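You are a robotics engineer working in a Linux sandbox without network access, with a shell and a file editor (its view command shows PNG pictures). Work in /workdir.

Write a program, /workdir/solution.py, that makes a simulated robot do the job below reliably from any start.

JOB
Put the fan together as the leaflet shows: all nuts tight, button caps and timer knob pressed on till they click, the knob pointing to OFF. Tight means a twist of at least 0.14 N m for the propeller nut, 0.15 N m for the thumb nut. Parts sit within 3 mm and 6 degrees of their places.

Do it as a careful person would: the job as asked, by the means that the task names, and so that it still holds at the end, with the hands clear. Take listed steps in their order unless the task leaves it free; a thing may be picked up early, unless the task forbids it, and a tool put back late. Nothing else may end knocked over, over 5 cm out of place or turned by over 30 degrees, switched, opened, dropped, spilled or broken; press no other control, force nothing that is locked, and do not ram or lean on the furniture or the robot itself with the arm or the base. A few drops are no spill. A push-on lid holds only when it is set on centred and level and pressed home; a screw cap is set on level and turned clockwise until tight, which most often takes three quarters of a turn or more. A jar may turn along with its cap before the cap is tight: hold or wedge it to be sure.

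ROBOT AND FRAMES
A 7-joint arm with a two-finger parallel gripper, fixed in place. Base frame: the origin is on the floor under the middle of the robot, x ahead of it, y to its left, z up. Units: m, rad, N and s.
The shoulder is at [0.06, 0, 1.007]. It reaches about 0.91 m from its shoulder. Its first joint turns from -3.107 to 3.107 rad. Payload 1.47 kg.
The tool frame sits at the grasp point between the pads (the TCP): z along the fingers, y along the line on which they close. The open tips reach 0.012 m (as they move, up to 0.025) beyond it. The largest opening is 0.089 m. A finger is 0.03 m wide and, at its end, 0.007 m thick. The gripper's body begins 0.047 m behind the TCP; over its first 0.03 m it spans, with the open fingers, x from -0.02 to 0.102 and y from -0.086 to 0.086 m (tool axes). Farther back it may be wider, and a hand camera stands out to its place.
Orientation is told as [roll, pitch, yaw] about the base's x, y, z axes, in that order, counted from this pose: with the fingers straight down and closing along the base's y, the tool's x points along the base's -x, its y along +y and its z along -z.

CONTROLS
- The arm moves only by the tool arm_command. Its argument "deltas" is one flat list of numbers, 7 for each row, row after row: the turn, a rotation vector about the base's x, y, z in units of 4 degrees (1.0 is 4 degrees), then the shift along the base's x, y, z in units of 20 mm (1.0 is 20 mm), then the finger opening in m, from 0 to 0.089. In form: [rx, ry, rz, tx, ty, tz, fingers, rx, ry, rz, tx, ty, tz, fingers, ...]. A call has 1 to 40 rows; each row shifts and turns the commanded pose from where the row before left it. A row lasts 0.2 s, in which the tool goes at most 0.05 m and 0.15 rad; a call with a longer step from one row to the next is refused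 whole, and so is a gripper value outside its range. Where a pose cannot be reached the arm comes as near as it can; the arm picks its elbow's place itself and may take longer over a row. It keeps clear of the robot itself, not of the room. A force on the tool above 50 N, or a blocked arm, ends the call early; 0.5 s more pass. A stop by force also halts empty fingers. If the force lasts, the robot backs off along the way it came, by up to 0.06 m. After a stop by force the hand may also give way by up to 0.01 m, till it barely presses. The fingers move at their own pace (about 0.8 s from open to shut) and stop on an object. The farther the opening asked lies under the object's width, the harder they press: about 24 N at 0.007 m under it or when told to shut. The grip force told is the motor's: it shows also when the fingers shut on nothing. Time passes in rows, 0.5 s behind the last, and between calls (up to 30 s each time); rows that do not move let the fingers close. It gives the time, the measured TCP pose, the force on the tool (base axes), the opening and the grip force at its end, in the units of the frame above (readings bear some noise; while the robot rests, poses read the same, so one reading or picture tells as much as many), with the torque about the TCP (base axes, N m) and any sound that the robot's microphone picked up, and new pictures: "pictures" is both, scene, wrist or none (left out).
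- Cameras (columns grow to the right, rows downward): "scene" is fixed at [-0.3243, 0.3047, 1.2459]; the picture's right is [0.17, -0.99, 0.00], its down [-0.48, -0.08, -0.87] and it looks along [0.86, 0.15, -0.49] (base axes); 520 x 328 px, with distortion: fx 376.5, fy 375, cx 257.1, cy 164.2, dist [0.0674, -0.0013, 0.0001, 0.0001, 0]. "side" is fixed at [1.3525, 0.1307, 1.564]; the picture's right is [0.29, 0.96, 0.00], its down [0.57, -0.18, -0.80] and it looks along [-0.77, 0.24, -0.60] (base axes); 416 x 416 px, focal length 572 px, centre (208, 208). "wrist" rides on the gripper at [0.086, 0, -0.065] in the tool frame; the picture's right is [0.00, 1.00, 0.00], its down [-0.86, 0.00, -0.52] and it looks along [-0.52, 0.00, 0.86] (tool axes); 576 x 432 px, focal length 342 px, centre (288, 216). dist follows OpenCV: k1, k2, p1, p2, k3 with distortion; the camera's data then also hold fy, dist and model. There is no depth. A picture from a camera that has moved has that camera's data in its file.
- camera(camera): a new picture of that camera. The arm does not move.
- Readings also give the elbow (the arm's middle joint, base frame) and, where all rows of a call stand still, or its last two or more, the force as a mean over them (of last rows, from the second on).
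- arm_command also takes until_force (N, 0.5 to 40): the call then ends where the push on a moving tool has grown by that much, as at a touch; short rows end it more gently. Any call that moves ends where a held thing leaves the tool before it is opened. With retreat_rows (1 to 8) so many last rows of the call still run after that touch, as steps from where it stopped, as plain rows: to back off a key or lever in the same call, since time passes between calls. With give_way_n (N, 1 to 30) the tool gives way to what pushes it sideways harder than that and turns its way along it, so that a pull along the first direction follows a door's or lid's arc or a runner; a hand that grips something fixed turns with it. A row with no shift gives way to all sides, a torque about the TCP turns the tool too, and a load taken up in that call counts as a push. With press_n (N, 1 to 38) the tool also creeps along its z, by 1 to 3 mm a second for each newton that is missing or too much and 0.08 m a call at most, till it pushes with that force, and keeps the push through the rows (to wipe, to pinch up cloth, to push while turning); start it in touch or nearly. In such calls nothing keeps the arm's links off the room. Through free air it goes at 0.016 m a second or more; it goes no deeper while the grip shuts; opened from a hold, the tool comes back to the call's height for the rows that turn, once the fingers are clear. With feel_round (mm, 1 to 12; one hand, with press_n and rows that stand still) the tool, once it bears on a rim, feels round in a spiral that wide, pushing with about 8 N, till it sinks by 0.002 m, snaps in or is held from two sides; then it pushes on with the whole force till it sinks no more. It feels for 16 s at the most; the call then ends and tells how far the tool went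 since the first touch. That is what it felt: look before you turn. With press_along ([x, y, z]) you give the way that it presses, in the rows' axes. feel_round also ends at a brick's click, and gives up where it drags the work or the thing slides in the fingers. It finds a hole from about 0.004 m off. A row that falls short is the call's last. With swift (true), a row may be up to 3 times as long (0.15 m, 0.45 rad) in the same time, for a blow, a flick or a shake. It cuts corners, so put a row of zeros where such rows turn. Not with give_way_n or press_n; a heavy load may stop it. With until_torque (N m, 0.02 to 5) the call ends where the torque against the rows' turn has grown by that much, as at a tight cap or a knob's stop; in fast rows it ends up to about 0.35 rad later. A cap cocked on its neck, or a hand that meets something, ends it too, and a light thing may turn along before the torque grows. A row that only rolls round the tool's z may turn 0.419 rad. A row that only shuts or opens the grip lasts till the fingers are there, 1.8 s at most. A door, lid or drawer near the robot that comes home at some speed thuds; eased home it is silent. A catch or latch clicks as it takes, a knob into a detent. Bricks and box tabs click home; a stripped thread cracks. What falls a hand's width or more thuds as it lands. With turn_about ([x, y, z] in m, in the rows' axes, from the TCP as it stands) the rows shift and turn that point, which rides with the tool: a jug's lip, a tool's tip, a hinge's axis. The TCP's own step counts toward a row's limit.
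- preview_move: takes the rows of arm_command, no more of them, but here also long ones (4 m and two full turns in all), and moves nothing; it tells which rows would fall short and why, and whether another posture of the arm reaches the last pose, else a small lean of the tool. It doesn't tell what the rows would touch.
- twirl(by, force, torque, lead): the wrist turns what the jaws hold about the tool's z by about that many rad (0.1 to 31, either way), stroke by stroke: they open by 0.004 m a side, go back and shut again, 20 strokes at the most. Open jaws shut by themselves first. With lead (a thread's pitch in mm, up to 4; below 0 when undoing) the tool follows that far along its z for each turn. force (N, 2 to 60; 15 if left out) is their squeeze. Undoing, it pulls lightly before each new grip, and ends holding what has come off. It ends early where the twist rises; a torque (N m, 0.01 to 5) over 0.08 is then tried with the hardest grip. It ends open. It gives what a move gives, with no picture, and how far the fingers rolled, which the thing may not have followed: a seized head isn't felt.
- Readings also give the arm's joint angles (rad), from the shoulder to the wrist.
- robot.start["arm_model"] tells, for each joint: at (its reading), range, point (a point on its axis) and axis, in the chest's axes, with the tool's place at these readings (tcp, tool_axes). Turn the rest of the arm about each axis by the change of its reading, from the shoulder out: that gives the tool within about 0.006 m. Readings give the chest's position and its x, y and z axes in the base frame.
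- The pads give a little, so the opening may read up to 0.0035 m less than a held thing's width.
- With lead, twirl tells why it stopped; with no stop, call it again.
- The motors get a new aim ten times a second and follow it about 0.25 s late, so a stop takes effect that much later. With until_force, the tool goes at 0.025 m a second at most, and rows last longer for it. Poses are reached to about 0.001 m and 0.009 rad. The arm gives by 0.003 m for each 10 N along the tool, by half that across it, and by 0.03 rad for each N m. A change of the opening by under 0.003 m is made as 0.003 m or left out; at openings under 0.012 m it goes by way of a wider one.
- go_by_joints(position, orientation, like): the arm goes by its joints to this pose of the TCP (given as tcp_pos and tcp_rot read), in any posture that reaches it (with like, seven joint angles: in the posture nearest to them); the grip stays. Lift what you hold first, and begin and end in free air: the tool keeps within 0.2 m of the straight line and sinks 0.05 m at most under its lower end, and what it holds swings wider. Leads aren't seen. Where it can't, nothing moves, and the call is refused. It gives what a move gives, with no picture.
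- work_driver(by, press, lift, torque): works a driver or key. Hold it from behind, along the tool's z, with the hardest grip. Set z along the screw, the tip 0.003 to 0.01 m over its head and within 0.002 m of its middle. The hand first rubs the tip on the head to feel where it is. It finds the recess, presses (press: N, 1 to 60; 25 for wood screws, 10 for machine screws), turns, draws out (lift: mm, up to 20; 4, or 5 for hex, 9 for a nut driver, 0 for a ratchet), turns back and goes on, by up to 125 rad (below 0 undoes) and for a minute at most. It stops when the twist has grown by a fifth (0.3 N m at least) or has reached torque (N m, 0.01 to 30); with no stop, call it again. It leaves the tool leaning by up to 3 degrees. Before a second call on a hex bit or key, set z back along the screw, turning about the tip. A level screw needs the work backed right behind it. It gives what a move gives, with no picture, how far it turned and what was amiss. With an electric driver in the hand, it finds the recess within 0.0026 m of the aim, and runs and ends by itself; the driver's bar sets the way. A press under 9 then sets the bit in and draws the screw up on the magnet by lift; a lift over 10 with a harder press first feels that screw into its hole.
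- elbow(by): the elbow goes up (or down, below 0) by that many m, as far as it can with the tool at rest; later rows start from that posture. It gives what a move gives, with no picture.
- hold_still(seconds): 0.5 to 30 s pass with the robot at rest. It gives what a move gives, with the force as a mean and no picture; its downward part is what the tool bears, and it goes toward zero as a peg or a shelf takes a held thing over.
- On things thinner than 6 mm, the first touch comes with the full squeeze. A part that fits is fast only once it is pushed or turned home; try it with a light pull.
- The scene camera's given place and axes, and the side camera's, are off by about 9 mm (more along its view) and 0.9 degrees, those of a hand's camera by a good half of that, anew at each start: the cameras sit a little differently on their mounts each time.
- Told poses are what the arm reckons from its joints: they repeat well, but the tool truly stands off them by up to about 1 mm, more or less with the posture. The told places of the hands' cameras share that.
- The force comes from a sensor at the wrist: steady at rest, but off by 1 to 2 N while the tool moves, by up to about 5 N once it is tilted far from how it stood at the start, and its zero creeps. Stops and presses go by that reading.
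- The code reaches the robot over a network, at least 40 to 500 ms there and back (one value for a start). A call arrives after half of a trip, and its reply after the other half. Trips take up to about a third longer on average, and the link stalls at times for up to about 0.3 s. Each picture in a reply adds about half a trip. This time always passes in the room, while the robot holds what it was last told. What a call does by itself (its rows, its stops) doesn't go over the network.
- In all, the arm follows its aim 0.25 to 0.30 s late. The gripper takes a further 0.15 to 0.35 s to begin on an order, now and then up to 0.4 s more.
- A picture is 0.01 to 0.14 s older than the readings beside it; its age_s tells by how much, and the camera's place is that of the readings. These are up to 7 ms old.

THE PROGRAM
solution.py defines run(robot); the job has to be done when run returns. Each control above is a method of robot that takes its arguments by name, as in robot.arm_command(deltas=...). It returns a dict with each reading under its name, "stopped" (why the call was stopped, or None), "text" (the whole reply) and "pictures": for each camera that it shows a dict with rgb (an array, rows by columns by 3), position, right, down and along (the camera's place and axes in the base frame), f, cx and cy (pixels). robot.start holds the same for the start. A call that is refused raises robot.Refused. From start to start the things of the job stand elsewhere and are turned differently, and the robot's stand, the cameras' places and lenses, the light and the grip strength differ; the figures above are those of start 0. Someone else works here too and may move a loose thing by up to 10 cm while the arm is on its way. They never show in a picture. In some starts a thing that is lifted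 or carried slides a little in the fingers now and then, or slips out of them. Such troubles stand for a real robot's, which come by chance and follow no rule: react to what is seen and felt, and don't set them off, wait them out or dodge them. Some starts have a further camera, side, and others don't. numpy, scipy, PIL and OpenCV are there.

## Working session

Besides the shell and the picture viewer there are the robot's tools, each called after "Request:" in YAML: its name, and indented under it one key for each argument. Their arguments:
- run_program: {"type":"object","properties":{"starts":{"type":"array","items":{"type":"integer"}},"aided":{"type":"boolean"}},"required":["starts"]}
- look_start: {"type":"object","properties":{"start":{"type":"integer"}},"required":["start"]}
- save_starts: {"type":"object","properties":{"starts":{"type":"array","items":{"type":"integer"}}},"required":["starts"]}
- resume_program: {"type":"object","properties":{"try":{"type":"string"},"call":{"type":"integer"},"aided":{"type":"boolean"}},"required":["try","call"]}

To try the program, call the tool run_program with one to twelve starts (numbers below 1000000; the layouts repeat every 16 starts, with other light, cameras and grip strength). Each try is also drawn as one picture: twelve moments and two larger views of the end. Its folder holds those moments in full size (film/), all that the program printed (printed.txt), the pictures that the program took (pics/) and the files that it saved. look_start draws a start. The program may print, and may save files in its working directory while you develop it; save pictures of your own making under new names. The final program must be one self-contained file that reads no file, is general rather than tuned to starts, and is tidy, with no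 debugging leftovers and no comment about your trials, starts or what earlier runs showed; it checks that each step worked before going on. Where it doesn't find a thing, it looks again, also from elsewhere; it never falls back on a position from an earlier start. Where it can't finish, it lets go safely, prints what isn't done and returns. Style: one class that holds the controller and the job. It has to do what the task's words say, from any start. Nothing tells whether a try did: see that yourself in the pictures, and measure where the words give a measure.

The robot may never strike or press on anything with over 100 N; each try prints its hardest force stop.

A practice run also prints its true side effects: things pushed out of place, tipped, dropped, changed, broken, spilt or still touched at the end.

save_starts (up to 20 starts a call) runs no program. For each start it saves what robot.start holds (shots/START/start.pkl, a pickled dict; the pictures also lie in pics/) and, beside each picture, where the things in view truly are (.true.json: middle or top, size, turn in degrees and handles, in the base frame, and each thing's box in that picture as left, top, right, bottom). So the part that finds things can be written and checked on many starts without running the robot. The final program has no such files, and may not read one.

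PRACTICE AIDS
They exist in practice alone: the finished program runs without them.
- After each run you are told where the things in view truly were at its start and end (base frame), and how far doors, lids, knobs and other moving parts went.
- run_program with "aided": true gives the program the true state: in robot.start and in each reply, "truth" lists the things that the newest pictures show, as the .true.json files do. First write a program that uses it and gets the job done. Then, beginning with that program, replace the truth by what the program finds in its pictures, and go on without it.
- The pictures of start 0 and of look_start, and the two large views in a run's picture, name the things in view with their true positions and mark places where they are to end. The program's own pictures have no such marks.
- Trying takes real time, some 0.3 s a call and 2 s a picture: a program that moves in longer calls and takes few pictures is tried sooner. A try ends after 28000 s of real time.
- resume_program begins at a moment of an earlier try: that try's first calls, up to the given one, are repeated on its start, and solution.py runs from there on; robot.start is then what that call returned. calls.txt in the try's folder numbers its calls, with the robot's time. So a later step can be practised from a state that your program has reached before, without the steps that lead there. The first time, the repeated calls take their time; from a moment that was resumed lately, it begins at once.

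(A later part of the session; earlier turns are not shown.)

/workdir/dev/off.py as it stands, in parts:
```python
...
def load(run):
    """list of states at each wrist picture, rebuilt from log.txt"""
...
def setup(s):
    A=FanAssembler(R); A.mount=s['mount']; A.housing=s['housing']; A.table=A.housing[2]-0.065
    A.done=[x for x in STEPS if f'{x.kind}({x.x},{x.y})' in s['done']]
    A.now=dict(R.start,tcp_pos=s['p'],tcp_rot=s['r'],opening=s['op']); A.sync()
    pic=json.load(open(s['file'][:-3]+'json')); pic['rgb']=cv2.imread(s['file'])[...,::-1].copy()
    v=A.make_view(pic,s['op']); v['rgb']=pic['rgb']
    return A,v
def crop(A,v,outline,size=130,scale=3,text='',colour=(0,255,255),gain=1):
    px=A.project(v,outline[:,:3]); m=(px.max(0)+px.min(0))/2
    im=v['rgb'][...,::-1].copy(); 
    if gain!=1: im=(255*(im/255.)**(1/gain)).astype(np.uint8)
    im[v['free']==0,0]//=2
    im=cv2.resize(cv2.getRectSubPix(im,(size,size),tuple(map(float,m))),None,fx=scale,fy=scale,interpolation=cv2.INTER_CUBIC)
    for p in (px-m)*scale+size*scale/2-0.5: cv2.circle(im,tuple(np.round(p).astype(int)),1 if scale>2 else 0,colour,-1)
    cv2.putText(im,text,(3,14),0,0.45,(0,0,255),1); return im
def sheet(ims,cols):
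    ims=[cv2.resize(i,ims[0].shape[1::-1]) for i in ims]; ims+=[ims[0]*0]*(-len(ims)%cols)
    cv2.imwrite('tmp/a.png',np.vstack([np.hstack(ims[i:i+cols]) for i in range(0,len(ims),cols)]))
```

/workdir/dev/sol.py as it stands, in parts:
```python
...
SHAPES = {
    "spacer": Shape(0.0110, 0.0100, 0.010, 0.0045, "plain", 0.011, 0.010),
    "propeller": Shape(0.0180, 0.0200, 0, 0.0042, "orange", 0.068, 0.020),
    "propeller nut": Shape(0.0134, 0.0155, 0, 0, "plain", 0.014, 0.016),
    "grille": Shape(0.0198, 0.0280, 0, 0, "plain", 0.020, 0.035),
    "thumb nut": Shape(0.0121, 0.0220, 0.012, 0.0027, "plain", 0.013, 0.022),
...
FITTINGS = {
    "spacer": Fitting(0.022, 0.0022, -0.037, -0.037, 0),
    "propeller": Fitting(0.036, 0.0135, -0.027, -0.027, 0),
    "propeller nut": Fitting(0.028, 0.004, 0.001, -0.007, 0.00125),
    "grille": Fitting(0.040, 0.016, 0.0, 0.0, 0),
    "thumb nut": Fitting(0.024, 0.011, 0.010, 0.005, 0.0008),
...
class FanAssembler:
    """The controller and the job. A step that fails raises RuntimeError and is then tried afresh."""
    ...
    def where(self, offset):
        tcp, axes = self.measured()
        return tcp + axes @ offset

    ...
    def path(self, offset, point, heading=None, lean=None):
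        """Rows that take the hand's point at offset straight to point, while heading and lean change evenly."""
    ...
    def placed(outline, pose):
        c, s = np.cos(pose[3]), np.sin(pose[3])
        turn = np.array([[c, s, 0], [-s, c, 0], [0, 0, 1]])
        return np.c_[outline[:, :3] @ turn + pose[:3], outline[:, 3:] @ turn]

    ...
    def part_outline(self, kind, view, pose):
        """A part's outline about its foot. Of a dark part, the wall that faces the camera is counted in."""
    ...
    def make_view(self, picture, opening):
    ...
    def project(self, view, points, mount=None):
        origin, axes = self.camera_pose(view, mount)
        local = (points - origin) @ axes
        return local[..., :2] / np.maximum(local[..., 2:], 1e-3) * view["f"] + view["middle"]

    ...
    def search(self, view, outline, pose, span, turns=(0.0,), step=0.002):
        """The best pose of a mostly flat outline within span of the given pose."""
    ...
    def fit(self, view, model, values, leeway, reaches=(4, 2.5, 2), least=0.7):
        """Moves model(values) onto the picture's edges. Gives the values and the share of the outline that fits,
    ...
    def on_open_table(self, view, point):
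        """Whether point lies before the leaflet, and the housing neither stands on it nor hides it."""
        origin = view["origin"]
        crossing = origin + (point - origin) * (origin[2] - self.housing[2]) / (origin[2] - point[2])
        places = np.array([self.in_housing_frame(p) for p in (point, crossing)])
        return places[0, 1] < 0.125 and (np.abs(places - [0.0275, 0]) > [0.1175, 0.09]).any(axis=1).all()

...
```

```bash
cd /workdir && cat dev/hooks.py; cat dev/build.sh; cat dev/off.py; cat dev/sec.sh; cat tmp/only.py; ls runs | tail -30
```

```text
# ---------------------------------------------------------------- development log
import time, traceback
np.set_printoptions(precision=4, suppress=True, linewidth=250)
LOG = open("log.txt", "w")
KEYS = ('t','tcp_pos','tcp_rot','force','ft_torque','opening','finger_force','joint angles','stopped','text','pictures','elbow','chest position','chest axes','truth',"joints allow a turn about the tool's z of",'mean force','stops so far')
NAME = {'shaft spacer':'spacer','orange propeller':'propeller','front grille':'grille','blue button cap':'blue cap','white button cap':'white cap','red button cap':'red cap','timer knob':'knob'}
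def log(*a): print(*a, file=LOG, flush=True)
class Spy:
    def __init__(s, r): s.r = r; s.start = r.start; s.Refused = r.Refused; s.n = 0; s.pics = 0; s.truth = []; s.t = 0
    def __getattr__(s, name):
        def call(**k):
            o = getattr(s.r, name)(**k); s.n += 1; s.t = o.get('t', s.t)
            if name == 'camera':
                s.truth = o.get('truth') or []; log(f'  #{s.n} picture'); return o
            extra = [l for l in o['text'].split('\n') if l.split(':')[0] not in KEYS and l != o['stopped']]
            opts = {a: b for a, b in k.items() if a not in ('deltas', 'press_along')}
            log(f'  #{s.n}', o['t'], len(k.get('deltas', [])) // 7, opts or '', 'p', o['tcp_pos'], 'r', o['tcp_rot'], 'F', o['force'], 'T', o['ft_torque'][2], 'op', o['opening'], o['finger_force'], ('STOP ' + o['stopped'][:60]) if o['stopped'] else '', ' | '.join(extra)[:200])
            return o
        return call
def short(x):
    if isinstance(x, dict): return {k: short(v) for k, v in x.items() if k in ('kind', 'pose', 'score', 'offset', 'lean', 'turn')} if 'image' not in x else 'view'
    if isinstance(x, Step): return f'{x.kind}({x.x},{x.y})'
    if isinstance(x, (tuple, list)): return [short(v) for v in x]
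    if isinstance(x, np.ndarray): return x.round(4).tolist()
    if isinstance(x, (float, np.floating)): return round(float(x), 4)
    return x
def near_truth(self, kind, p):
    L = [t for t in self.robot.truth if NAME.get(t['name'], t['name']) == kind]
    if not L: return ''
    t = min(L, key=lambda t: np.linalg.norm(np.subtract(t['centre'][:2], p[:2])))
    return f"TRUTH {t['centre'][:2]} z {t['foot_top_z'][0]} yaw {t['yaw']} tilt {t['tilt']}"
def traced(name):
    f = getattr(FanAssembler, name)
    def g(self, *a, **k):
        if name in ('do_step', 'survey', 'put_back', 'check_housing', 'find_housing', 'click_home', 'tighten'): log('>>', name, short(a), 't', self.robot.t)
        try: r = f(self, *a, **k)
        except RuntimeError as e:
            log('!!', name, e); raise
        more = ''
        if name in ('track_housing', 'calibrate'): more = f"{short(self.housing)} mount {short(self.mount) if name == 'calibrate' else ''} " + near_truth(self, 'fan housing', self.housing)
        if name == 'survey': more = [(t['kind'], short(t['pose'][:2]), round(float(t['score']), 1)) for t in self.things]
        if name == 'still_there': more = near_truth(self, a[0]['kind'], a[0]['pose'])
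        if name == 'measure_load': p = self.where(self.load['offset']); more = f"{short(self.load)} foot {short(p)} yaw {np.degrees(self.heading + self.load['turn']):.1f} " + near_truth(self, self.load['kind'], p)
        if name == 'pick': more = short(self.load)
        if name == 'height_on_place': more = near_truth(self, a[0].kind, self.seat(a[0], 0))
        if name == 'pointer' and self.done.__len__() < 11: return r
        if name in ('track_housing','measure_load','height_on_place','still_there'): more += f' shares {self.shares[-5:]}'
        log('<<', name, short(a) if name in ('still_there',) else '', short(r), more)
        return r
    setattr(FanAssembler, name, g)
for n in 'do_step survey put_back check_housing find_housing click_home tighten calibrate track_housing still_there plan_grasp measure_load pick height_on_place descend twist holds_fast pointer'.split():
    if hasattr(FanAssembler, n): traced(n)
_fit = FanAssembler.fit
def run(robot):
    t0 = time.time(); A = FanAssembler(Spy(robot))
    try: A.assemble()
    except Exception: log(traceback.format_exc()); print(traceback.format_exc()[-400:])
    print('done', len(A.done), 'sim', A.robot.t, 'real', round(time.time() - t0))

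def _fit2(self, *a, **k):
    r = _fit(self, *a, **k); self.shares = getattr(self, 'shares', [])[-7:] + [round(float(r[1]), 2)]; return r
FanAssembler.fit = _fit2
#!/bin/bash
cd /workdir; cat dev/sol.py dev/hooks.py "$@" > solution.py; python -m py_compile solution.py && wc -l dev/sol.py
import sys,glob,pickle,json,re,os; sys.path.insert(0,'dev')
from sol import *
import sol
np.set_printoptions(precision=4,suppress=True,linewidth=220)
class R: start=pickle.load(open('shots/0/start.pkl','rb'))
def load(run):
    """list of states at each wrist picture, rebuilt from log.txt"""
    run=glob.glob(f'runs/*{run}')[-1] if not run.startswith('runs') else run
    files=sorted(glob.glob(run+'/pics/*.png')); files=[f for f in files if '/000_' not in f]
    S={}; st=dict(mount=np.zeros(6),housing=None,done=[],load=None); k=0; L=open(run+'/log.txt').read().split('\n')
    for i,l in enumerate(L):
        m=re.match(r'  #(\d+) .* p (\[.*?\]) r (\[.*?\]) .* op (\S+)',l)
        if m: st.update(p=eval(m[2]),r=eval(m[3]),op=float(m[4]))
        m=re.match(r'<< (calibrate  None|track_housing  \w+) (\[.*?\]) mount (\[.*?\])?',l)
        if m:
            st['housing']=np.array(eval(m[2]))
            if m[3]: st['mount']=np.array(eval(m[3]))
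        if l.startswith('>> do_step'): st['step']=l.split("'")[1]
        if l.startswith('<< do_step'): st['done']=st['done']+[st['step']]
        if l.startswith('<< pick'): st['load']=eval(l[l.index('{'):])
        m=re.match(r'  #(\d+) picture',l)
        if m:
            if k<len(files): S[int(m[1])]=dict(st,file=files[k],next=L[i+1])
            k+=1
    return S
def setup(s):
    A=FanAssembler(R); A.mount=s['mount']; A.housing=s['housing']; A.table=A.housing[2]-0.065
    A.done=[x for x in STEPS if f'{x.kind}({x.x},{x.y})' in s['done']]
    A.now=dict(R.start,tcp_pos=s['p'],tcp_rot=s['r'],opening=s['op']); A.sync()
    pic=json.load(open(s['file'][:-3]+'json')); pic['rgb']=cv2.imread(s['file'])[...,::-1].copy()
    v=A.make_view(pic,s['op']); v['rgb']=pic['rgb']
    return A,v
def crop(A,v,outline,size=130,scale=3,text='',colour=(0,255,255),gain=1):
    px=A.project(v,outline[:,:3]); m=(px.max(0)+px.min(0))/2
    im=v['rgb'][...,::-1].copy(); 
    if gain!=1: im=(255*(im/255.)**(1/gain)).astype(np.uint8)
    im[v['free']==0,0]//=2
    im=cv2.resize(cv2.getRectSubPix(im,(size,size),tuple(map(float,m))),None,fx=scale,fy=scale,interpolation=cv2.INTER_CUBIC)
    for p in (px-m)*scale+size*scale/2-0.5: cv2.circle(im,tuple(np.round(p).astype(int)),1 if scale>2 else 0,colour,-1)
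    cv2.putText(im,text,(3,14),0,0.45,(0,0,255),1); return im
def sheet(ims,cols):
    ims=[cv2.resize(i,ims[0].shape[1::-1]) for i in ims]; ims+=[ims[0]*0]*(-len(ims)%cols)
    cv2.imwrite('tmp/a.png',np.vstack([np.hstack(ims[i:i+cols]) for i in range(0,len(ims),cols)]))
#!/bin/bash
# sec.sh run from-pattern to-pattern
d=$(ls -d /workdir/runs/*$1 | tail -1); awk -v a="$2" -v b="$3" 'index($0,a){on=1} on{print} on&&b!=""&&index($0,b)&&!index($0,a){exit}' $d/log.txt | sed -E 's/stopped in row ([0-9]+): (the force on the tool changed|the torque grew|it sank and bears).*(asked; the|as much a|held from t|commanded po)[a-z ]{0,12}/r\1 \2/; s/'"'"'//g' | grep -v "picture$\|plan_grasp" | cut -c1-${4:-230}
del STEPS[6:8]
TRIES=2
016_start0
017_start0
018_start0
019_start0
020_start0
021_start0
022_start0
023_start0
024_start17
024_start18
024_start21
024_start24
025_start16
025_start19
025_start20
025_start22
025_start23
025_start25
025_start26
025_start27
025_start28
025_start29
025_start30
025_start31
026_start16
026_start17
027_start16
027_start17
027_start18
027_start24
```

```bash
cd /workdir && dev/sec.sh 027_start16 "do_step ['propeller nut" "!! do_step" 260 | head -120
```

```text
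>> do_step [propeller nut(0,0)] t 135.8
  #64 139.3 5  p [0.3939, 0.4385, 0.9143] r [0.0, 0.003, -1.722] F [-0.4, 0.0, 0.1] T 0.0 op 0.0403 0.1  
<< still_there [{kind: propeller nut, pose: [0.3933, 0.4409, 0.7407, 0.0], score: 4.9357}] True TRUTH [0.393, 0.44] z 0.74 yaw -11.0 tilt 0 shares [1.0, 0.73, 0.17, 0.25, 0.35]
  #66 146.2 4 {until_force: 4} p [0.3927, 0.4417, 0.8043] r [-0.002, -0.005, -1.714] F [-0.3, -0.4, 0.0] T 0.0 op 0.0403 0.0  
<< descend  -0.0002 
<< still_there [{kind: propeller nut, pose: [0.3933, 0.4409, 0.7407, 0.0], score: 4.9357}] False TRUTH [0.393, 0.44] z 0.74 yaw -11.0 tilt 0 shares [0.25, 0.35, 0.38, 0.68, 1.0]
>> survey [] t 146.2
  #68 149.0 2  p [0.3929, 0.4416, 0.8045] r [-0.002, -0.005, -1.714] F [-0.2, -0.4, 0.0] T 0.01 op 0.089 0.1  
  #69 150.5 3  p [0.3925, 0.4411, 0.9111] r [0.007, 0.0, -1.714] F [0.0, -0.1, -0.6] T 0.01 op 0.089 0.1  
  #70 153.2 9  p [0.5722, 0.4731, 0.9607] r [0.007, 0.546, -1.658] F [-0.2, -0.5, -0.2] T 0.0 op 0.089 0.0  
  #72 156.9 5  p [0.4678, 0.3339, 0.9611] r [0.002, 0.543, -1.707] F [-0.4, -0.2, -0.2] T -0.02 op 0.089 0.0  
  #74 160.4 7  p [0.2906, 0.335, 0.9598] r [-0.007, 0.55, -1.413] F [-0.2, -0.3, -0.3] T -0.01 op 0.089 0.0  
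  #76 165.6 7  p [0.1265, 0.3823, 0.9613] r [0.004, 0.539, -0.974] F [-0.4, -0.8, -0.4] T -0.05 op 0.089 0.1  
  #78 169.7 5  p [0.1199, 0.5528, 0.9601] r [-0.002, 0.548, -0.937] F [-0.1, -0.5, -0.4] T -0.02 op 0.089 0.2  
<< survey  None [(grille, [0.5502, 0.6127], 1.0), (blue cap, [0.4691, 0.4646], 2.9), (propeller nut, [0.3942, 0.4391], 2.0), (red cap, [0.2576, 0.3698], 2.0), (thumb nut, [0.3361, 0.4362], 1.6), (knob, [0.4385, 0.3822], 1.8), (white cap, [0.1433, 0.4823], 3.0)
  #80 175.2 9  p [0.3935, 0.4396, 0.9148] r [-0.002, -0.007, -1.723] F [-0.3, -0.2, 0.0] T 0.02 op 0.0403 0.0  
<< still_there [{kind: propeller nut, pose: [0.3933, 0.4409, 0.7407, 0.0], score: 2.9792}] True TRUTH [0.393, 0.44] z 0.74 yaw -11.0 tilt 0 shares [1.0, 0.27, 0.29, 0.38, 0.5]
  #82 182.1 4 {until_force: 4} p [0.393, 0.4407, 0.8039] r [0.0, 0.002, -1.712] F [0.0, -0.4, -0.3] T 0.01 op 0.0403 0.1  
<< descend  -0.0006 
<< still_there [{kind: propeller nut, pose: [0.3933, 0.4409, 0.7407, 0.0], score: 2.9792}] False TRUTH [0.393, 0.44] z 0.74 yaw -11.0 tilt 0 shares [0.5, 0.44, 0.29, 0.61, 1.0]
>> survey [] t 182.1
  #84 185.0 2  p [0.393, 0.4408, 0.8042] r [0.0, 0.002, -1.712] F [-0.1, -0.5, -0.2] T 0.01 op 0.089 0.0  
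  #85 186.5 3  p [0.3931, 0.441, 0.9105] r [0.002, 0.002, -1.712] F [-0.4, -0.9, -0.7] T 0.01 op 0.089 0.1  
  #86 191.0 14  p [0.5356, 0.5097, 0.9601] r [-0.002, 0.548, -3.061] F [-0.3, -0.5, 0.2] T 0.04 op 0.089 0.0  
  #88 194.6 5  p [0.4346, 0.3725, 0.9608] r [0.002, 0.541, -3.105] F [0.0, -0.6, -0.1] T 0.05 op 0.089 0.1  
  #90 198.4 7  p [0.2463, 0.3607, 0.9612] r [-0.005, 0.543, -2.815] F [-0.2, -0.5, -0.4] T 0.05 op 0.089 0.1  
  #92 202.6 7  p [0.0752, 0.388, 0.9608] r [0.002, 0.548, -2.375] F [0.1, -0.3, -0.3] T 0.02 op 0.089 0.1  
  #94 205.9 5  p [0.068, 0.5568, 0.9594] r [0.007, 0.539, -2.328] F [-0.1, -0.6, -0.1] T 0.03 op 0.089 0.1  
<< survey  None [(grille, [0.5505, 0.6129], 1.0), (blue cap, [0.4693, 0.4647], 1.9), (propeller nut, [0.3943, 0.4392], 2.0), (knob, [0.4387, 0.3823], 2.0), (thumb nut, [0.3364, 0.4358], 2.5), (red cap, [0.2579, 0.3695], 2.0), (thumb nut, [0.1402, 0.3452], 1.8)
  #96 211.5 9  p [0.3944, 0.4387, 0.9151] r [-0.004, 0.005, -1.724] F [-0.2, -0.1, -0.5] T 0.0 op 0.04 0.1  
<< still_there [{kind: propeller nut, pose: [0.3934, 0.441, 0.7407, 0.0], score: 2.9792}] True TRUTH [0.393, 0.44] z 0.74 yaw -11.0 tilt 0 shares [0.38, 0.96, 0.25, 0.27, 0.38]
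  #98 218.4 4 {until_force: 4} p [0.394, 0.4413, 0.804] r [0.002, -0.005, -1.718] F [-0.3, -0.1, -0.2] T 0.0 op 0.04 0.1  
<< descend  -0.0005 
<< still_there [{kind: propeller nut, pose: [0.3934, 0.441, 0.7407, 0.0], score: 2.9792}] False TRUTH [0.393, 0.44] z 0.74 yaw -11.0 tilt 0 shares [0.27, 0.38, 0.23, 0.67, 1.0]
>> survey [] t 218.4
  #100 221.4 2  p [0.3939, 0.4415, 0.8043] r [0.004, -0.005, -1.718] F [-0.2, -0.1, -0.1] T 0.0 op 0.089 0.1  
  #101 223.0 3  p [0.3936, 0.4418, 0.9118] r [0.004, -0.004, -1.718] F [-0.1, -0.2, -0.3] T 0.0 op 0.089 0.0  
  #102 226.1 11  p [0.5464, 0.4852, 0.9613] r [-0.002, 0.55, -2.358] F [-0.5, -0.6, -0.2] T 0.0 op 0.089 0.0  
  #104 230.2 5  p [0.4437, 0.3466, 0.96] r [0.0, 0.54, -2.407] F [-0.4, -0.5, 0.1] T 0.01 op 0.089 0.0  
  #106 233.8 7  p [0.2636, 0.3403, 0.9607] r [0.003, 0.548, -2.114] F [-0.2, -0.3, -0.2] T 0.01 op 0.089 0.0  
  #108 239.1 8  p [0.1001, 0.3754, 0.9612] r [-0.005, 0.539, -1.681] F [-0.3, -0.6, -0.1] T -0.02 op 0.089 0.1  
  #110 242.5 5  p [0.0932, 0.5461, 0.9605] r [0.005, 0.546, -1.625] F [-0.2, -0.6, -0.4] T -0.01 op 0.089 0.0  
<< survey  None [(grille, [0.5504, 0.6129], 1.0), (propeller nut, [0.3939, 0.4389], 3.0), (blue cap, [0.4689, 0.4644], 2.9), (knob, [0.4384, 0.3819], 1.9), (white cap, [0.1435, 0.4824], 3.0), (red cap, [0.2578, 0.3699], 2.0), ("lamps smoke cap", [0.0901, 0.490
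  #112 248.9 9  p [0.3942, 0.4385, 0.914] r [-0.002, 0.0, -1.723] F [-0.6, -0.1, -0.2] T 0.0 op 0.04 0.0  
<< still_there [{kind: propeller nut, pose: [0.3933, 0.4409, 0.7407, 0.0], score: 4.0}] True TRUTH [0.393, 0.44] z 0.74 yaw -11.0 tilt 0 shares [0.86, 1.0, 0.92, 0.31, 0.31]
  #114 255.9 4 {until_force: 4} p [0.393, 0.4406, 0.8049] r [-0.002, 0.002, -1.714] F [-0.4, -0.2, -0.4] T 0.02 op 0.04 0.1  
<< descend  0.0004 
<< still_there [{kind: propeller nut, pose: [0.3935, 0.443, 0.7407, 0.0], score: 4.0}] True TRUTH [0.393, 0.44] z 0.74 yaw -11.0 tilt 0 shares [1.0, 0.92, 0.31, 0.31, 0.46]
  #116 258.9 2 {until_force: 4} p [0.3939, 0.4433, 0.769] r [-0.002, 0.0, -1.723] F [-0.4, -0.3, -0.5] T 0.0 op 0.04 0.1  
<< descend  -0.0005 
  #117 261.3 2  p [0.3935, 0.4433, 0.769] r [0.007, -0.001, -1.723] F [-0.2, -0.4, -0.3] T 0.0 op 0.0282 27.7  
  #118 263.0 4  p [0.3935, 0.4429, 0.9138] r [0.007, -0.001, -1.723] F [-0.2, -0.3, -0.3] T 0.01 op 0.0282 27.3  
<< pick  None {kind: propeller nut, offset: [-0.0003, 0.0, -0.0283], lean: 0.0, turn: -1.4234}
  #119 267.5 18  p [0.2848, 0.5647, 0.9141] r [0.0, -0.005, 0.443] F [-0.1, -0.3, -0.2] T 0.0 op 0.0282 27.7  
<< measure_load  None {kind: propeller nut, offset: [0.0023, 0.0002, -0.0282], lean: 0.0, turn: -1.4234} foot [0.283, 0.5636, 0.8858] yaw 123.8 TRUTH [0.288, 0.566] z 0.885 yaw 113.0 tilt 0 shares [0.52, 0.31, 0.56, 0.3, 0.5]
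<< track_housing  True [0.2848, 0.5649, 0.8057, -0.0064] mount  TRUTH [0.313, 0.565] z 0.74 yaw 0.0 tilt 0 shares [0.56, 0.3, 0.5, 0.97, 0.97]
  #121 271.5 3 {until_force: 4} p [0.2865, 0.5657, 0.8598] r [0.007, 0.0, 0.452] F [-0.1, -0.2, 0.1] T 0.0 op 0.0282 27.8  
<< descend  -0.0002 
  #122 273.9 2 {until_force: 4} p [0.2864, 0.5668, 0.835] r [-0.005, 0.002, 0.452] F [-0.3, -0.2, 0.5] T 0.02 op 0.0282 27.5 STOP r2 the force on the tool changed
<< descend  0.002 
  #123 284.8 38 {until_torque: 0.15} p [0.2838, 0.567, 0.8351] r [-0.001, 0.002, 1.934] F [-0.7, -0.1, 3.0] T 0.02 op 0.0282 27.5  
  #124 289.9 15  p [0.2847, 0.5645, 0.8361] r [0.0, -0.003, 0.45] F [0.1, -0.8, 2.3] T -0.01 op 0.0189 0.3  
!! do_step the fingers lost the propeller nut
```

```bash
cd /workdir && grep -h "measure_load" runs/027_*/log.txt | cut -c1-330; cat > tmp/v.py <<'EOF'
exec(open('dev/off.py').read())
ims=[]
for run in ['027_start16','027_start17','027_start18','027_start24']:
    S=load(run)
    for n,s in S.items():
        if 'measure_load' in s['next'] and s['load']['kind']=='propeller nut':
            A,v=setup(s); L=s['load']; foot=A.where(np.array(L['offset']))
            o=A.placed(A.part_outline('propeller nut',v,np.r_[foot,0]),np.r_[foot,0])
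            ims.append(crop(A,v,o,size=150,scale=3,text=f'{run} {n}'))
sheet(ims,3)
EOF
python tmp/v.py
```

```text
<< measure_load  None {'kind': 'spacer', 'offset': [0.0001, -0.0006, -0.0268], 'lean': -0.0, 'turn': -0.8588} foot [0.2854, 0.5656, 0.8863] yaw 18.9 TRUTH [0.285, 0.565] z 0.886 yaw 98.0 tilt 0 shares [0.94, 0.94, 0.94, 0.37, 0.32]
<< measure_load  None {'kind': 'propeller', 'offset': [-0.0034, -0.0009, -0.0394], 'lean': 0.1, 'turn': -0.6178} foot [0.2872, 0.5639, 0.8858] yaw 32.7 TRUTH [0.285, 0.565] z 0.885 yaw 77.0 tilt 0 shares [0.96, 0.94, 0.94, 0.3, 0.23]
<< measure_load  None {'kind': 'propeller nut', 'offset': [0.0023, 0.0002, -0.0282], 'lean': 0.0, 'turn': -1.4234} foot [0.283, 0.5636, 0.8858] yaw 123.8 TRUTH [0.288, 0.566] z 0.885 yaw 113.0 tilt 0 shares [0.52, 0.31, 0.56, 0.3, 0.5]
<< measure_load  None {'kind': 'spacer', 'offset': [-0.0002, -0.0001, -0.0272], 'lean': -0.0, 'turn': -1.1541} foot [0.2851, 0.6667, 0.8851] yaw 5.3 TRUTH [0.284, 0.666] z 0.885 yaw -168.0 tilt 0 shares [0.63, 0.63, 0.63, 0.26, 0.23]
<< measure_load  None {'kind': 'propeller', 'offset': [-0.0062, -0.0001, -0.0397], 'lean': 0.2, 'turn': -0.7002} foot [0.2865, 0.6644, 0.8852] yaw 31.1 TRUTH [0.288, 0.663] z 0.884 yaw -74.0 tilt 0 shares [0.87, 0.81, 0.96, 0.15, 0.12]
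<< measure_load  None {'kind': 'propeller nut', 'offset': [0.0013, -0.0007, -0.0289], 'lean': 0.0, 'turn': -1.3011} foot [0.2828, 0.6624, 0.886] yaw 134.0 TRUTH [0.287, 0.664] z 0.886 yaw -24.0 tilt 0 shares [0.58, 0.33, 0.58, 0.36, 0.23]
<< measure_load  None {'kind': 'spacer', 'offset': [-0.0008, 0.0006, -0.0276], 'lean': -0.0, 'turn': -1.5718} foot [0.2344, 0.5649, 0.8854] yaw -17.0 TRUTH [0.234, 0.565] z 0.885 yaw 70.0 tilt 0 shares [0.8, 0.8, 0.8, 0.36, 0.23]
<< measure_load  None {'kind': 'propeller', 'offset': [0.0003, -0.0001, -0.0378], 'lean': -0.0, 'turn': -0.7125} foot [0.2354, 0.5657, 0.8863] yaw 31.7 TRUTH [0.233, 0.565] z 0.885 yaw 111.0 tilt 0 shares [0.98, 0.98, 0.98, 0.11, 0.18]
<< measure_load  None {'kind': 'propeller nut', 'offset': [0.0029, -0.0006, -0.0297], 'lean': 0.0, 'turn': -1.587} foot [0.232, 0.5632, 0.8862] yaw 119.4 TRUTH [0.237, 0.566] z 0.886 yaw 145.0 tilt 0 shares [0.44, 0.52, 0.52, 0.42, 0.67]
<< measure_load  None {'kind': 'spacer', 'offset': [-0.0002, 0.0, -0.0269], 'lean': -0.0, 'turn': -0.8595} foot [0.3342, 0.6153, 0.8854] yaw 16.3 TRUTH [0.334, 0.615] z 0.884 yaw 11.0 tilt 0 shares [0.69, 0.69, 0.69, 0.22, 0.25]
<< measure_load  None {'kind': 'propeller', 'offset': [-0.0101, -0.0002, -0.04], 'lean': 0.28, 'turn': -0.6823} foot [0.3363, 0.6153, 0.8851] yaw 26.5 TRUTH [0.338, 0.616] z 0.884 yaw -47.0 tilt 0 shares [0.86, 0.17, 0.84, 0.09, 0.24]
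<< measure_load  None {'kind': 'propeller nut', 'offset': [0.0038, -0.0004, -0.0291], 'lean': 0.0, 'turn': -0.4751} foot [0.3315, 0.6106, 0.8859] yaw 175.9 TRUTH [0.337, 0.613] z 0.885 yaw 173.0 tilt 0 shares [0.44, 0.37, 0.52, 0.29, 0.6]
```

View /workdir/tmp/a.png

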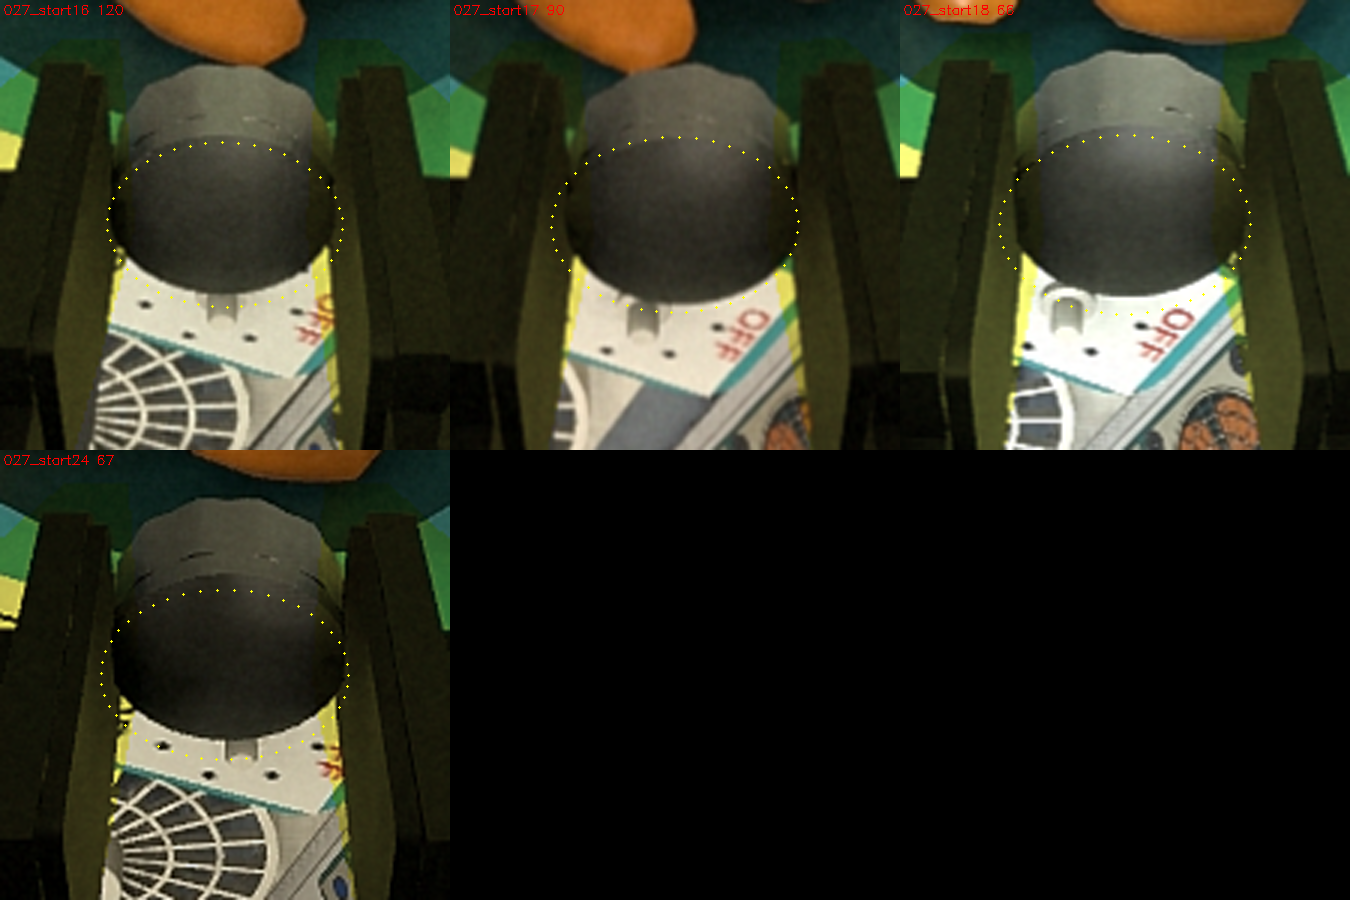

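```bash
cd /workdir && cat > tmp/v.py <<'EOF'
exec(open('dev/off.py').read())
ims=[]
for run in ['027_start16','027_start17','027_start18','027_start24']:
    S=load(run); k=0
    for n,s in S.items():
        if 'still_there' in s['next'] and 'propeller nut' in s['next'] and k<2:
            k+=1
            A,v=setup(s); m=re.search(r"'pose': (\[.*?\])",s['next']); pose=np.array(eval(m[1]))
            o=A.placed(A.part_outline('propeller nut',v,pose),pose)
            ims.append(crop(A,v,o,size=60 if k==1 else 100,scale=6 if k==1 else 3.6 and 4,text=f'{run} {n}'))
            print(run,n,s['next'][:200])
sheet(ims,4)
EOF
python tmp/v.py; cat shots/0/*wrist*.true.json 2>/dev/null | head -5; ls shots/0 shots/0/pics
```

```text
027_start16 65 << still_there [{'kind': 'propeller nut', 'pose': [0.3933, 0.4409, 0.7407, 0.0], 'score': 4.9357}] True TRUTH [0.393, 0.44] z 0.74 yaw -11.0 tilt 0 shares [1.0, 0.73, 0.17, 0.25, 0.35]
027_start16 67 << still_there [{'kind': 'propeller nut', 'pose': [0.3933, 0.4409, 0.7407, 0.0], 'score': 4.9357}] False TRUTH [0.393, 0.44] z 0.74 yaw -11.0 tilt 0 shares [0.25, 0.35, 0.38, 0.68, 1.0]
027_start17 65 << still_there [{'kind': 'propeller nut', 'pose': [0.0934, 0.4836, 0.7405, 0.0], 'score': 1.875}] True TRUTH [0.093, 0.481] z 0.74 yaw -150.0 tilt 0 shares [0.26, 0.53, 0.32, 0.88, 0.81]
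027_start17 68 << still_there [{'kind': 'propeller nut', 'pose': [0.0934, 0.4836, 0.7405, 0.0], 'score': 1.875}] False TRUTH [0.096, 0.53] z 0.74 yaw -157.0 tilt 0 shares [0.29, 0.52, 0.53, 0.6, 0.48]
027_start18 59 << still_there [{'kind': 'propeller nut', 'pose': [0.0532, 0.4229, 0.7407, 0.0], 'score': 4.9583}] True TRUTH [0.054, 0.422] z 0.74 yaw 26.0 tilt 0 shares [0.55, 0.33, 0.31, 0.27, 0.27]
027_start18 61 << still_there [{'kind': 'propeller nut', 'pose': [0.0537, 0.4243, 0.7407, 0.0], 'score': 4.9583}] True TRUTH [0.054, 0.422] z 0.74 yaw 26.0 tilt 0 shares [0.33, 0.31, 0.27, 0.27, 0.58]
027_start24 60 << still_there [{'kind': 'propeller nut', 'pose': [0.5267, 0.4571, 0.741, 0.0], 'score': 4.0}] True TRUTH [0.525, 0.457] z 0.74 yaw -4.0 tilt 0 shares [0.49, 1.0, 0.31, 0.4, 1.0]
027_start24 62 << still_there [{'kind': 'propeller nut', 'pose': [0.5276, 0.4576, 0.741, 0.0], 'score': 4.0}] True TRUTH [0.525, 0.457] z 0.74 yaw -4.0 tilt 0 shares [1.0, 0.31, 0.4, 1.0, 0.56]
shots/0:
pics
start.pkl

shots/0/pics:
000_scene.json
000_scene.png
000_scene.true.json
000_side.json
000_side.png
000_side.true.json
000_wrist.json
000_wrist.png
000_wrist.true.json
```

View /workdir/tmp/a.png

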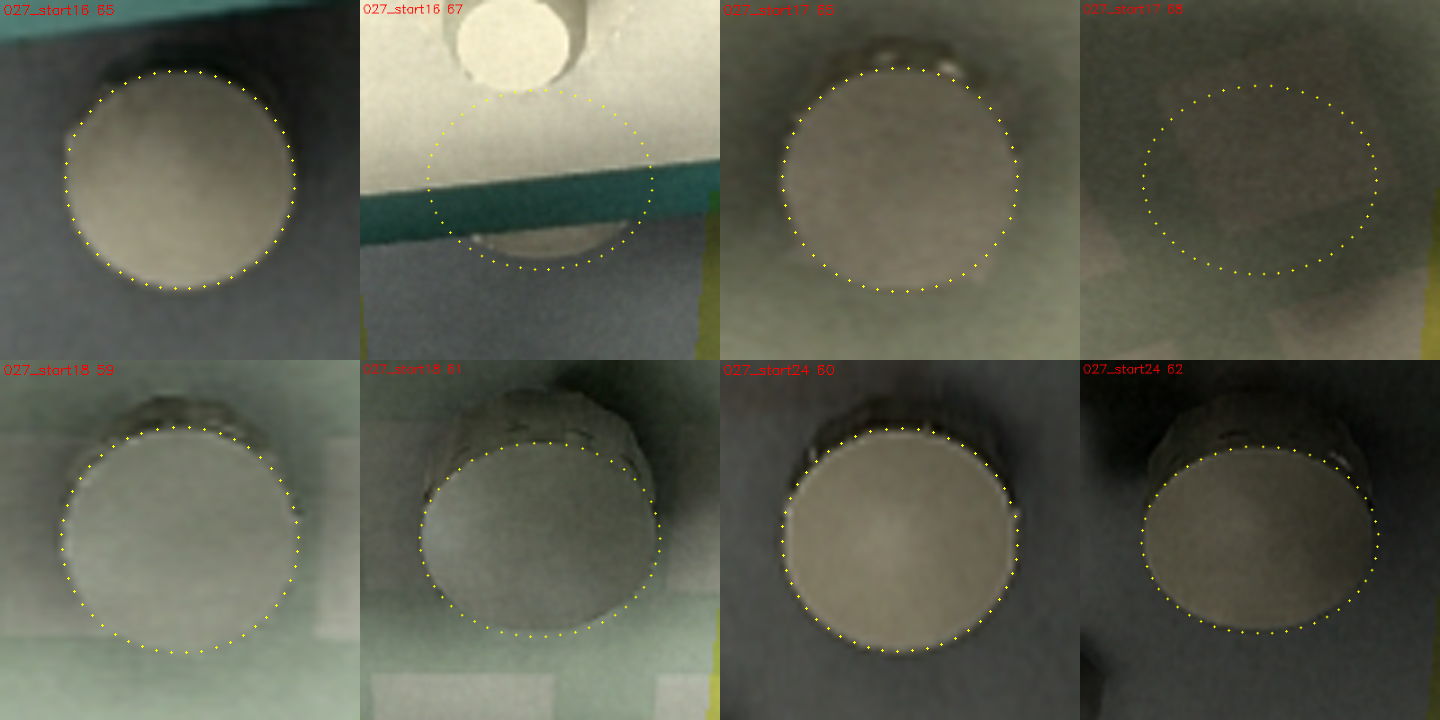

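```bash
cd /workdir && cat dev/t5.py; python - <<'EOF'
import json
for t in json.load(open('/workdir/shots/0/pics/000_side.true.json')) if isinstance(json.load(open('/workdir/shots/0/pics/000_side.true.json')),list) else json.load(open('/workdir/shots/0/pics/000_side.true.json')).values():
    print(t)
EOF
```

```text
import sys,glob,pickle,time,collections; sys.path.insert(0,'dev')
from sol import *
np.set_printoptions(precision=3,suppress=True,linewidth=220)
TR=pickle.load(open('tmp/truth.pkl','rb'))
NAME={'shaft spacer':'spacer','orange propeller':'propeller','front grille':'grille','blue button cap':'blue cap','white button cap':'white cap','red button cap':'red cap','timer knob':'knob','smoke cap':"lamp's smoke cap",'filler cap':"lamp's filler cap",'glass chimney':"lamp's chimney"}
class R: start=pickle.load(open('shots/0/start.pkl','rb'))
OUT={}
for r in sorted(TR,key=lambda r:int(r.split('start')[1])):
    t0=time.time(); A=FanAssembler(R)
    W={}
    for n in ['a0','s0','s1','s2','s3','s4','h0','h1','h2','h3','h4']:
        d=pickle.load(open(f'{r}/my_{n}.pkl','rb')); W[n]=A.make_view(d,d['opening'])
    O=A.housing_outline(); v=W['a0']
    pose=A.search(v,O,np.r_[v['origin'][:2],0.805,0],0.16,np.arange(-np.pi,np.pi,0.05),0.003)
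    A.housing,q=A.fit_pose(v,O,pose,(0.01,0.01,0.01,0.05),reaches=(6,4,2.5,2))
    A.solve_mount([W[n] for n in('a0','h0','h1','h2','h3','h4')]); t1=time.time()
    for n in('s0','s1','s2','s3','s4'): A.note(W[n],W[n]['origin'],0.22)
    T=[(NAME.get(t['name'],t['name']),np.array(t['centre'][:2])) for t in TR[r]]
    T=[t for t in T if t[0] in SHAPES]
    miss=[(k,c) for k,c in T if not any(x['kind']==k and np.linalg.norm(x['pose'][:2]-c)<(0.006 if 'lamp' not in k else 0.012) for x in A.things)]
    false=[(x['kind'],(x['pose'][:2]-A.housing[:2]).round(3).tolist(),round(float(x['score']),2)) for x in A.things if not any(x['kind']==k and np.linalg.norm(x['pose'][:2]-c)<(0.006 if 'lamp' not in k else 0.012) for k,c in T)]
    print(r[-2:],'q %.2f'%q,A.housing,'t %.1f %.1f'%(t1-t0,time.time()-t1),'min',min((round(float(x['score']),2),x['kind']) for x in A.things if any(x['kind']==k and np.linalg.norm(x['pose'][:2]-c)<0.006 for k,c in T)),'miss',miss,'false',false,flush=True)
    OUT[r]=(A.mount,A.housing,A.things)
pickle.dump(OUT,open('tmp/things.pkl','wb'))
0.0
[{'name': 'shaft spacer', 'centre': [0.297, 0.386, 0.745], 'size': [0.022, 0.022, 0.01], 'yaw': 95.0, 'tilt': 0, 'foot_top_z': [0.74, 0.75], 'box': [178, 208, 187, 217]}, {'name': 'orange propeller', 'centre': [0.645, 0.419, 0.75], 'size': [0.134, 0.132, 0.02], 'yaw': 39.0, 'tilt': 0, 'foot_top_z': [0.74, 0.76], 'box': [209, 290, 280, 343]}, {'name': 'front grille', 'centre': [0.55, 0.613, 0.757], 'size': [0.17, 0.17, 0.035], 'yaw': 0.0, 'tilt': 0, 'foot_top_z': [0.74, 0.775], 'box': [265, 233, 369, 299]}, {'name': 'propeller nut', 'centre': [0.393, 0.44, 0.748], 'size': [0.028, 0.028, 0.016], 'yaw': -11.0, 'tilt': 0, 'foot_top_z': [0.74, 0.755], 'box': [210, 227, 222, 238]}, {'name': 'thumb nut', 'centre': [0.141,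 0.345, 0.751], 'size': [0.025, 0.025, 0.022], 'yaw': -76.0, 'tilt': 0, 'foot_top_z': [0.74, 0.762], 'box': [147, 172, 156, 183]}, {'name': 'thumb nut', 'centre': [0.112, 0.423, 0.751], 'size': [0.025, 0.025, 0.022], 'yaw': -170.0, 'tilt': 0, 'foot_top_z': [0.74, 0.762], 'box': [173, 161, 183, 172]}, {'name': 'thumb nut', 'centre': [0.336, 0.437, 0.751], 'size': [0.025, 0.025, 0.022], 'yaw': 101.0, 'tilt': 0, 'foot_top_z': [0.74, 0.762], 'box': [202, 209, 213, 222]}, {'name': 'thumb nut', 'centre': [0.193, 0.384, 0.751], 'size': [0.025, 0.025, 0.022], 'yaw': 174.0, 'tilt': 0, 'foot_top_z': [0.74, 0.762], 'box': [166, 180, 176, 192]}, {'name': 'red button cap', 'centre': [0.257, 0.37, 0.747], 'size': [0.019, 0.019, 0.015], 'yaw': -173.0, 'tilt': 0, 'foot_top_z': [0.74, 0.755], 'box': [168, 199, 176, 208]}, {'name': 'white button cap', 'centre': [0.144, 0.483, 0.747], 'size': [0.019, 0.019, 0.015], 'yaw': 65.0, 'tilt': 0, 'foot_top_z': [0.74, 0.755], 'box': [200, 168, 207, 176]}, {'name': 'blue button cap', 'centre': [0.469, 0.465, 0.747], 'size': [0.019, 0.019, 0.015], 'yaw': 134.0, 'tilt': 0, 'foot_top_z': [0.74, 0.755], 'box': [233, 246, 242, 256]}, {'name': 'timer knob', 'centre': [0.438, 0.382, 0.749], 'size': [0.033, 0.033, 0.018], 'yaw': 83.0, 'tilt': 0, 'foot_top_z': [0.74, 0.758], 'box': [190, 241, 205, 257]}, {'name': 'fan housing', 'centre': [0.313, 0.565, 0.781], 'size': [0.235, 0.18, 0.083], 'yaw': 0.0, 'tilt': 0, 'foot_top_z': [0.74, 0.823], 'box': [207, 151, 310, 240]}, {'name': 'filler cap', 'centre': [0.045, 0.41, 0.748], 'size': [0.026, 0.026, 0.017], 'yaw': 0.0, 'tilt': 0, 'foot_top_z': [0.74, 0.757], 'box': [163, 152, 172, 161]}, {'name': 'smoke cap', 'centre': [0.09, 0.49, 0.754], 'size': [0.042, 0.042, 0.028], 'yaw': 0.0, 'tilt': 0, 'foot_top_z': [0.74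, 0.768], 'box': [192, 153, 208, 166]}]
```

```bash
cd /workdir && cat > dev/t6.py <<'EOF'
import sys,glob,pickle,time,collections; sys.path.insert(0,'dev')
from sol import *
np.set_printoptions(precision=3,suppress=True,linewidth=220)
TR=pickle.load(open('tmp/truth.pkl','rb')); TH=pickle.load(open('tmp/things.pkl','rb'))
NAME={'shaft spacer':'spacer','orange propeller':'propeller','front grille':'grille','blue button cap':'blue cap','white button cap':'white cap','red button cap':'red cap','timer knob':'knob'}
class R: start=pickle.load(open('shots/0/start.pkl','rb'))
D=collections.defaultdict(list)
for r in TR:
    A=FanAssembler(R); A.mount,A.housing,_=TH[r]; A.table=A.housing[2]-0.065
    H=[t for t in TR[r] if t['name']=='fan housing'][0]; bias=A.housing[:2]-(np.array(H['centre'][:2])-[0.0275,0])
    for f in glob.glob(r+'/my_*.pkl'):
        d=pickle.load(open(f,'rb'))
        if not isinstance(d,dict) or 'rgb' not in d: continue
        v=A.make_view(d,d['opening'])
        for t in TR[r]:
            k=NAME.get(t['name'],t['name'])
            if k not in FITTINGS or k in('grille','propeller'): continue
            p=np.r_[np.array(t['centre'][:2])+bias,A.table,0]
            px=A.project(v,p[:3])
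            if not(20<px[0]<556 and 20<px[1]<412) or not A.on_open_table(v,p[:3]): continue
            o=A.part_outline(k,v,p)
            def model(x):
                q=o.copy(); q[:48,:2]*=1+x[2]/SHAPES[k].radius; q[:,:3]+=p[:3]+[x[0],x[1],0]; return q
            x,s=A.fit(v,model,(0,0,0),(0.002,0.002,0.001))
            if s<0.8: continue
            w=v['origin']-p[:3]; u=w[:2]/np.linalg.norm(w[:2])
            D[k].append((np.linalg.norm(w[:2])/w[2],x[:2]@u,x[2],np.linalg.norm(w)))
for k,a in D.items():
    a=np.array(a); c=np.polyfit(a[:,0],a[:,1]*1000,1)
    print(k,len(a),'dz mm %.2f'%-c[0],'icpt %.2f'%c[1],'dr %.2f'%(1000*np.median(a[:,2])),'dr vs tan',np.polyfit(a[:,0],a[:,2]*1000,1),'res %.2f'%np.std(a[:,1]*1000-np.polyval(c,a[:,0])))
EOF
python dev/t6.py
```

```text
spacer 168 dz mm -0.29 icpt 0.20 dr -0.23 dr vs tan [-0.257 -0.082] res 0.62
thumb nut 495 dz mm -0.59 icpt -0.02 dr -0.18 dr vs tan [-0.465  0.062] res 0.58
red cap 178 dz mm -2.08 icpt 0.09 dr -0.05 dr vs tan [-0.057 -0.015] res 0.60
white cap 158 dz mm -1.19 icpt 0.31 dr 0.02 dr vs tan [0.028 0.005] res 0.71
blue cap 193 dz mm -1.98 icpt 0.06 dr -0.02 dr vs tan [ 0.047 -0.036] res 0.52
propeller nut 168 dz mm -4.05 icpt 0.10 dr -0.07 dr vs tan [-0.042 -0.034] res 0.59
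knob 137 dz mm -0.57 icpt 0.21 dr -0.34 dr vs tan [-0.487 -0.063] res 0.59
```

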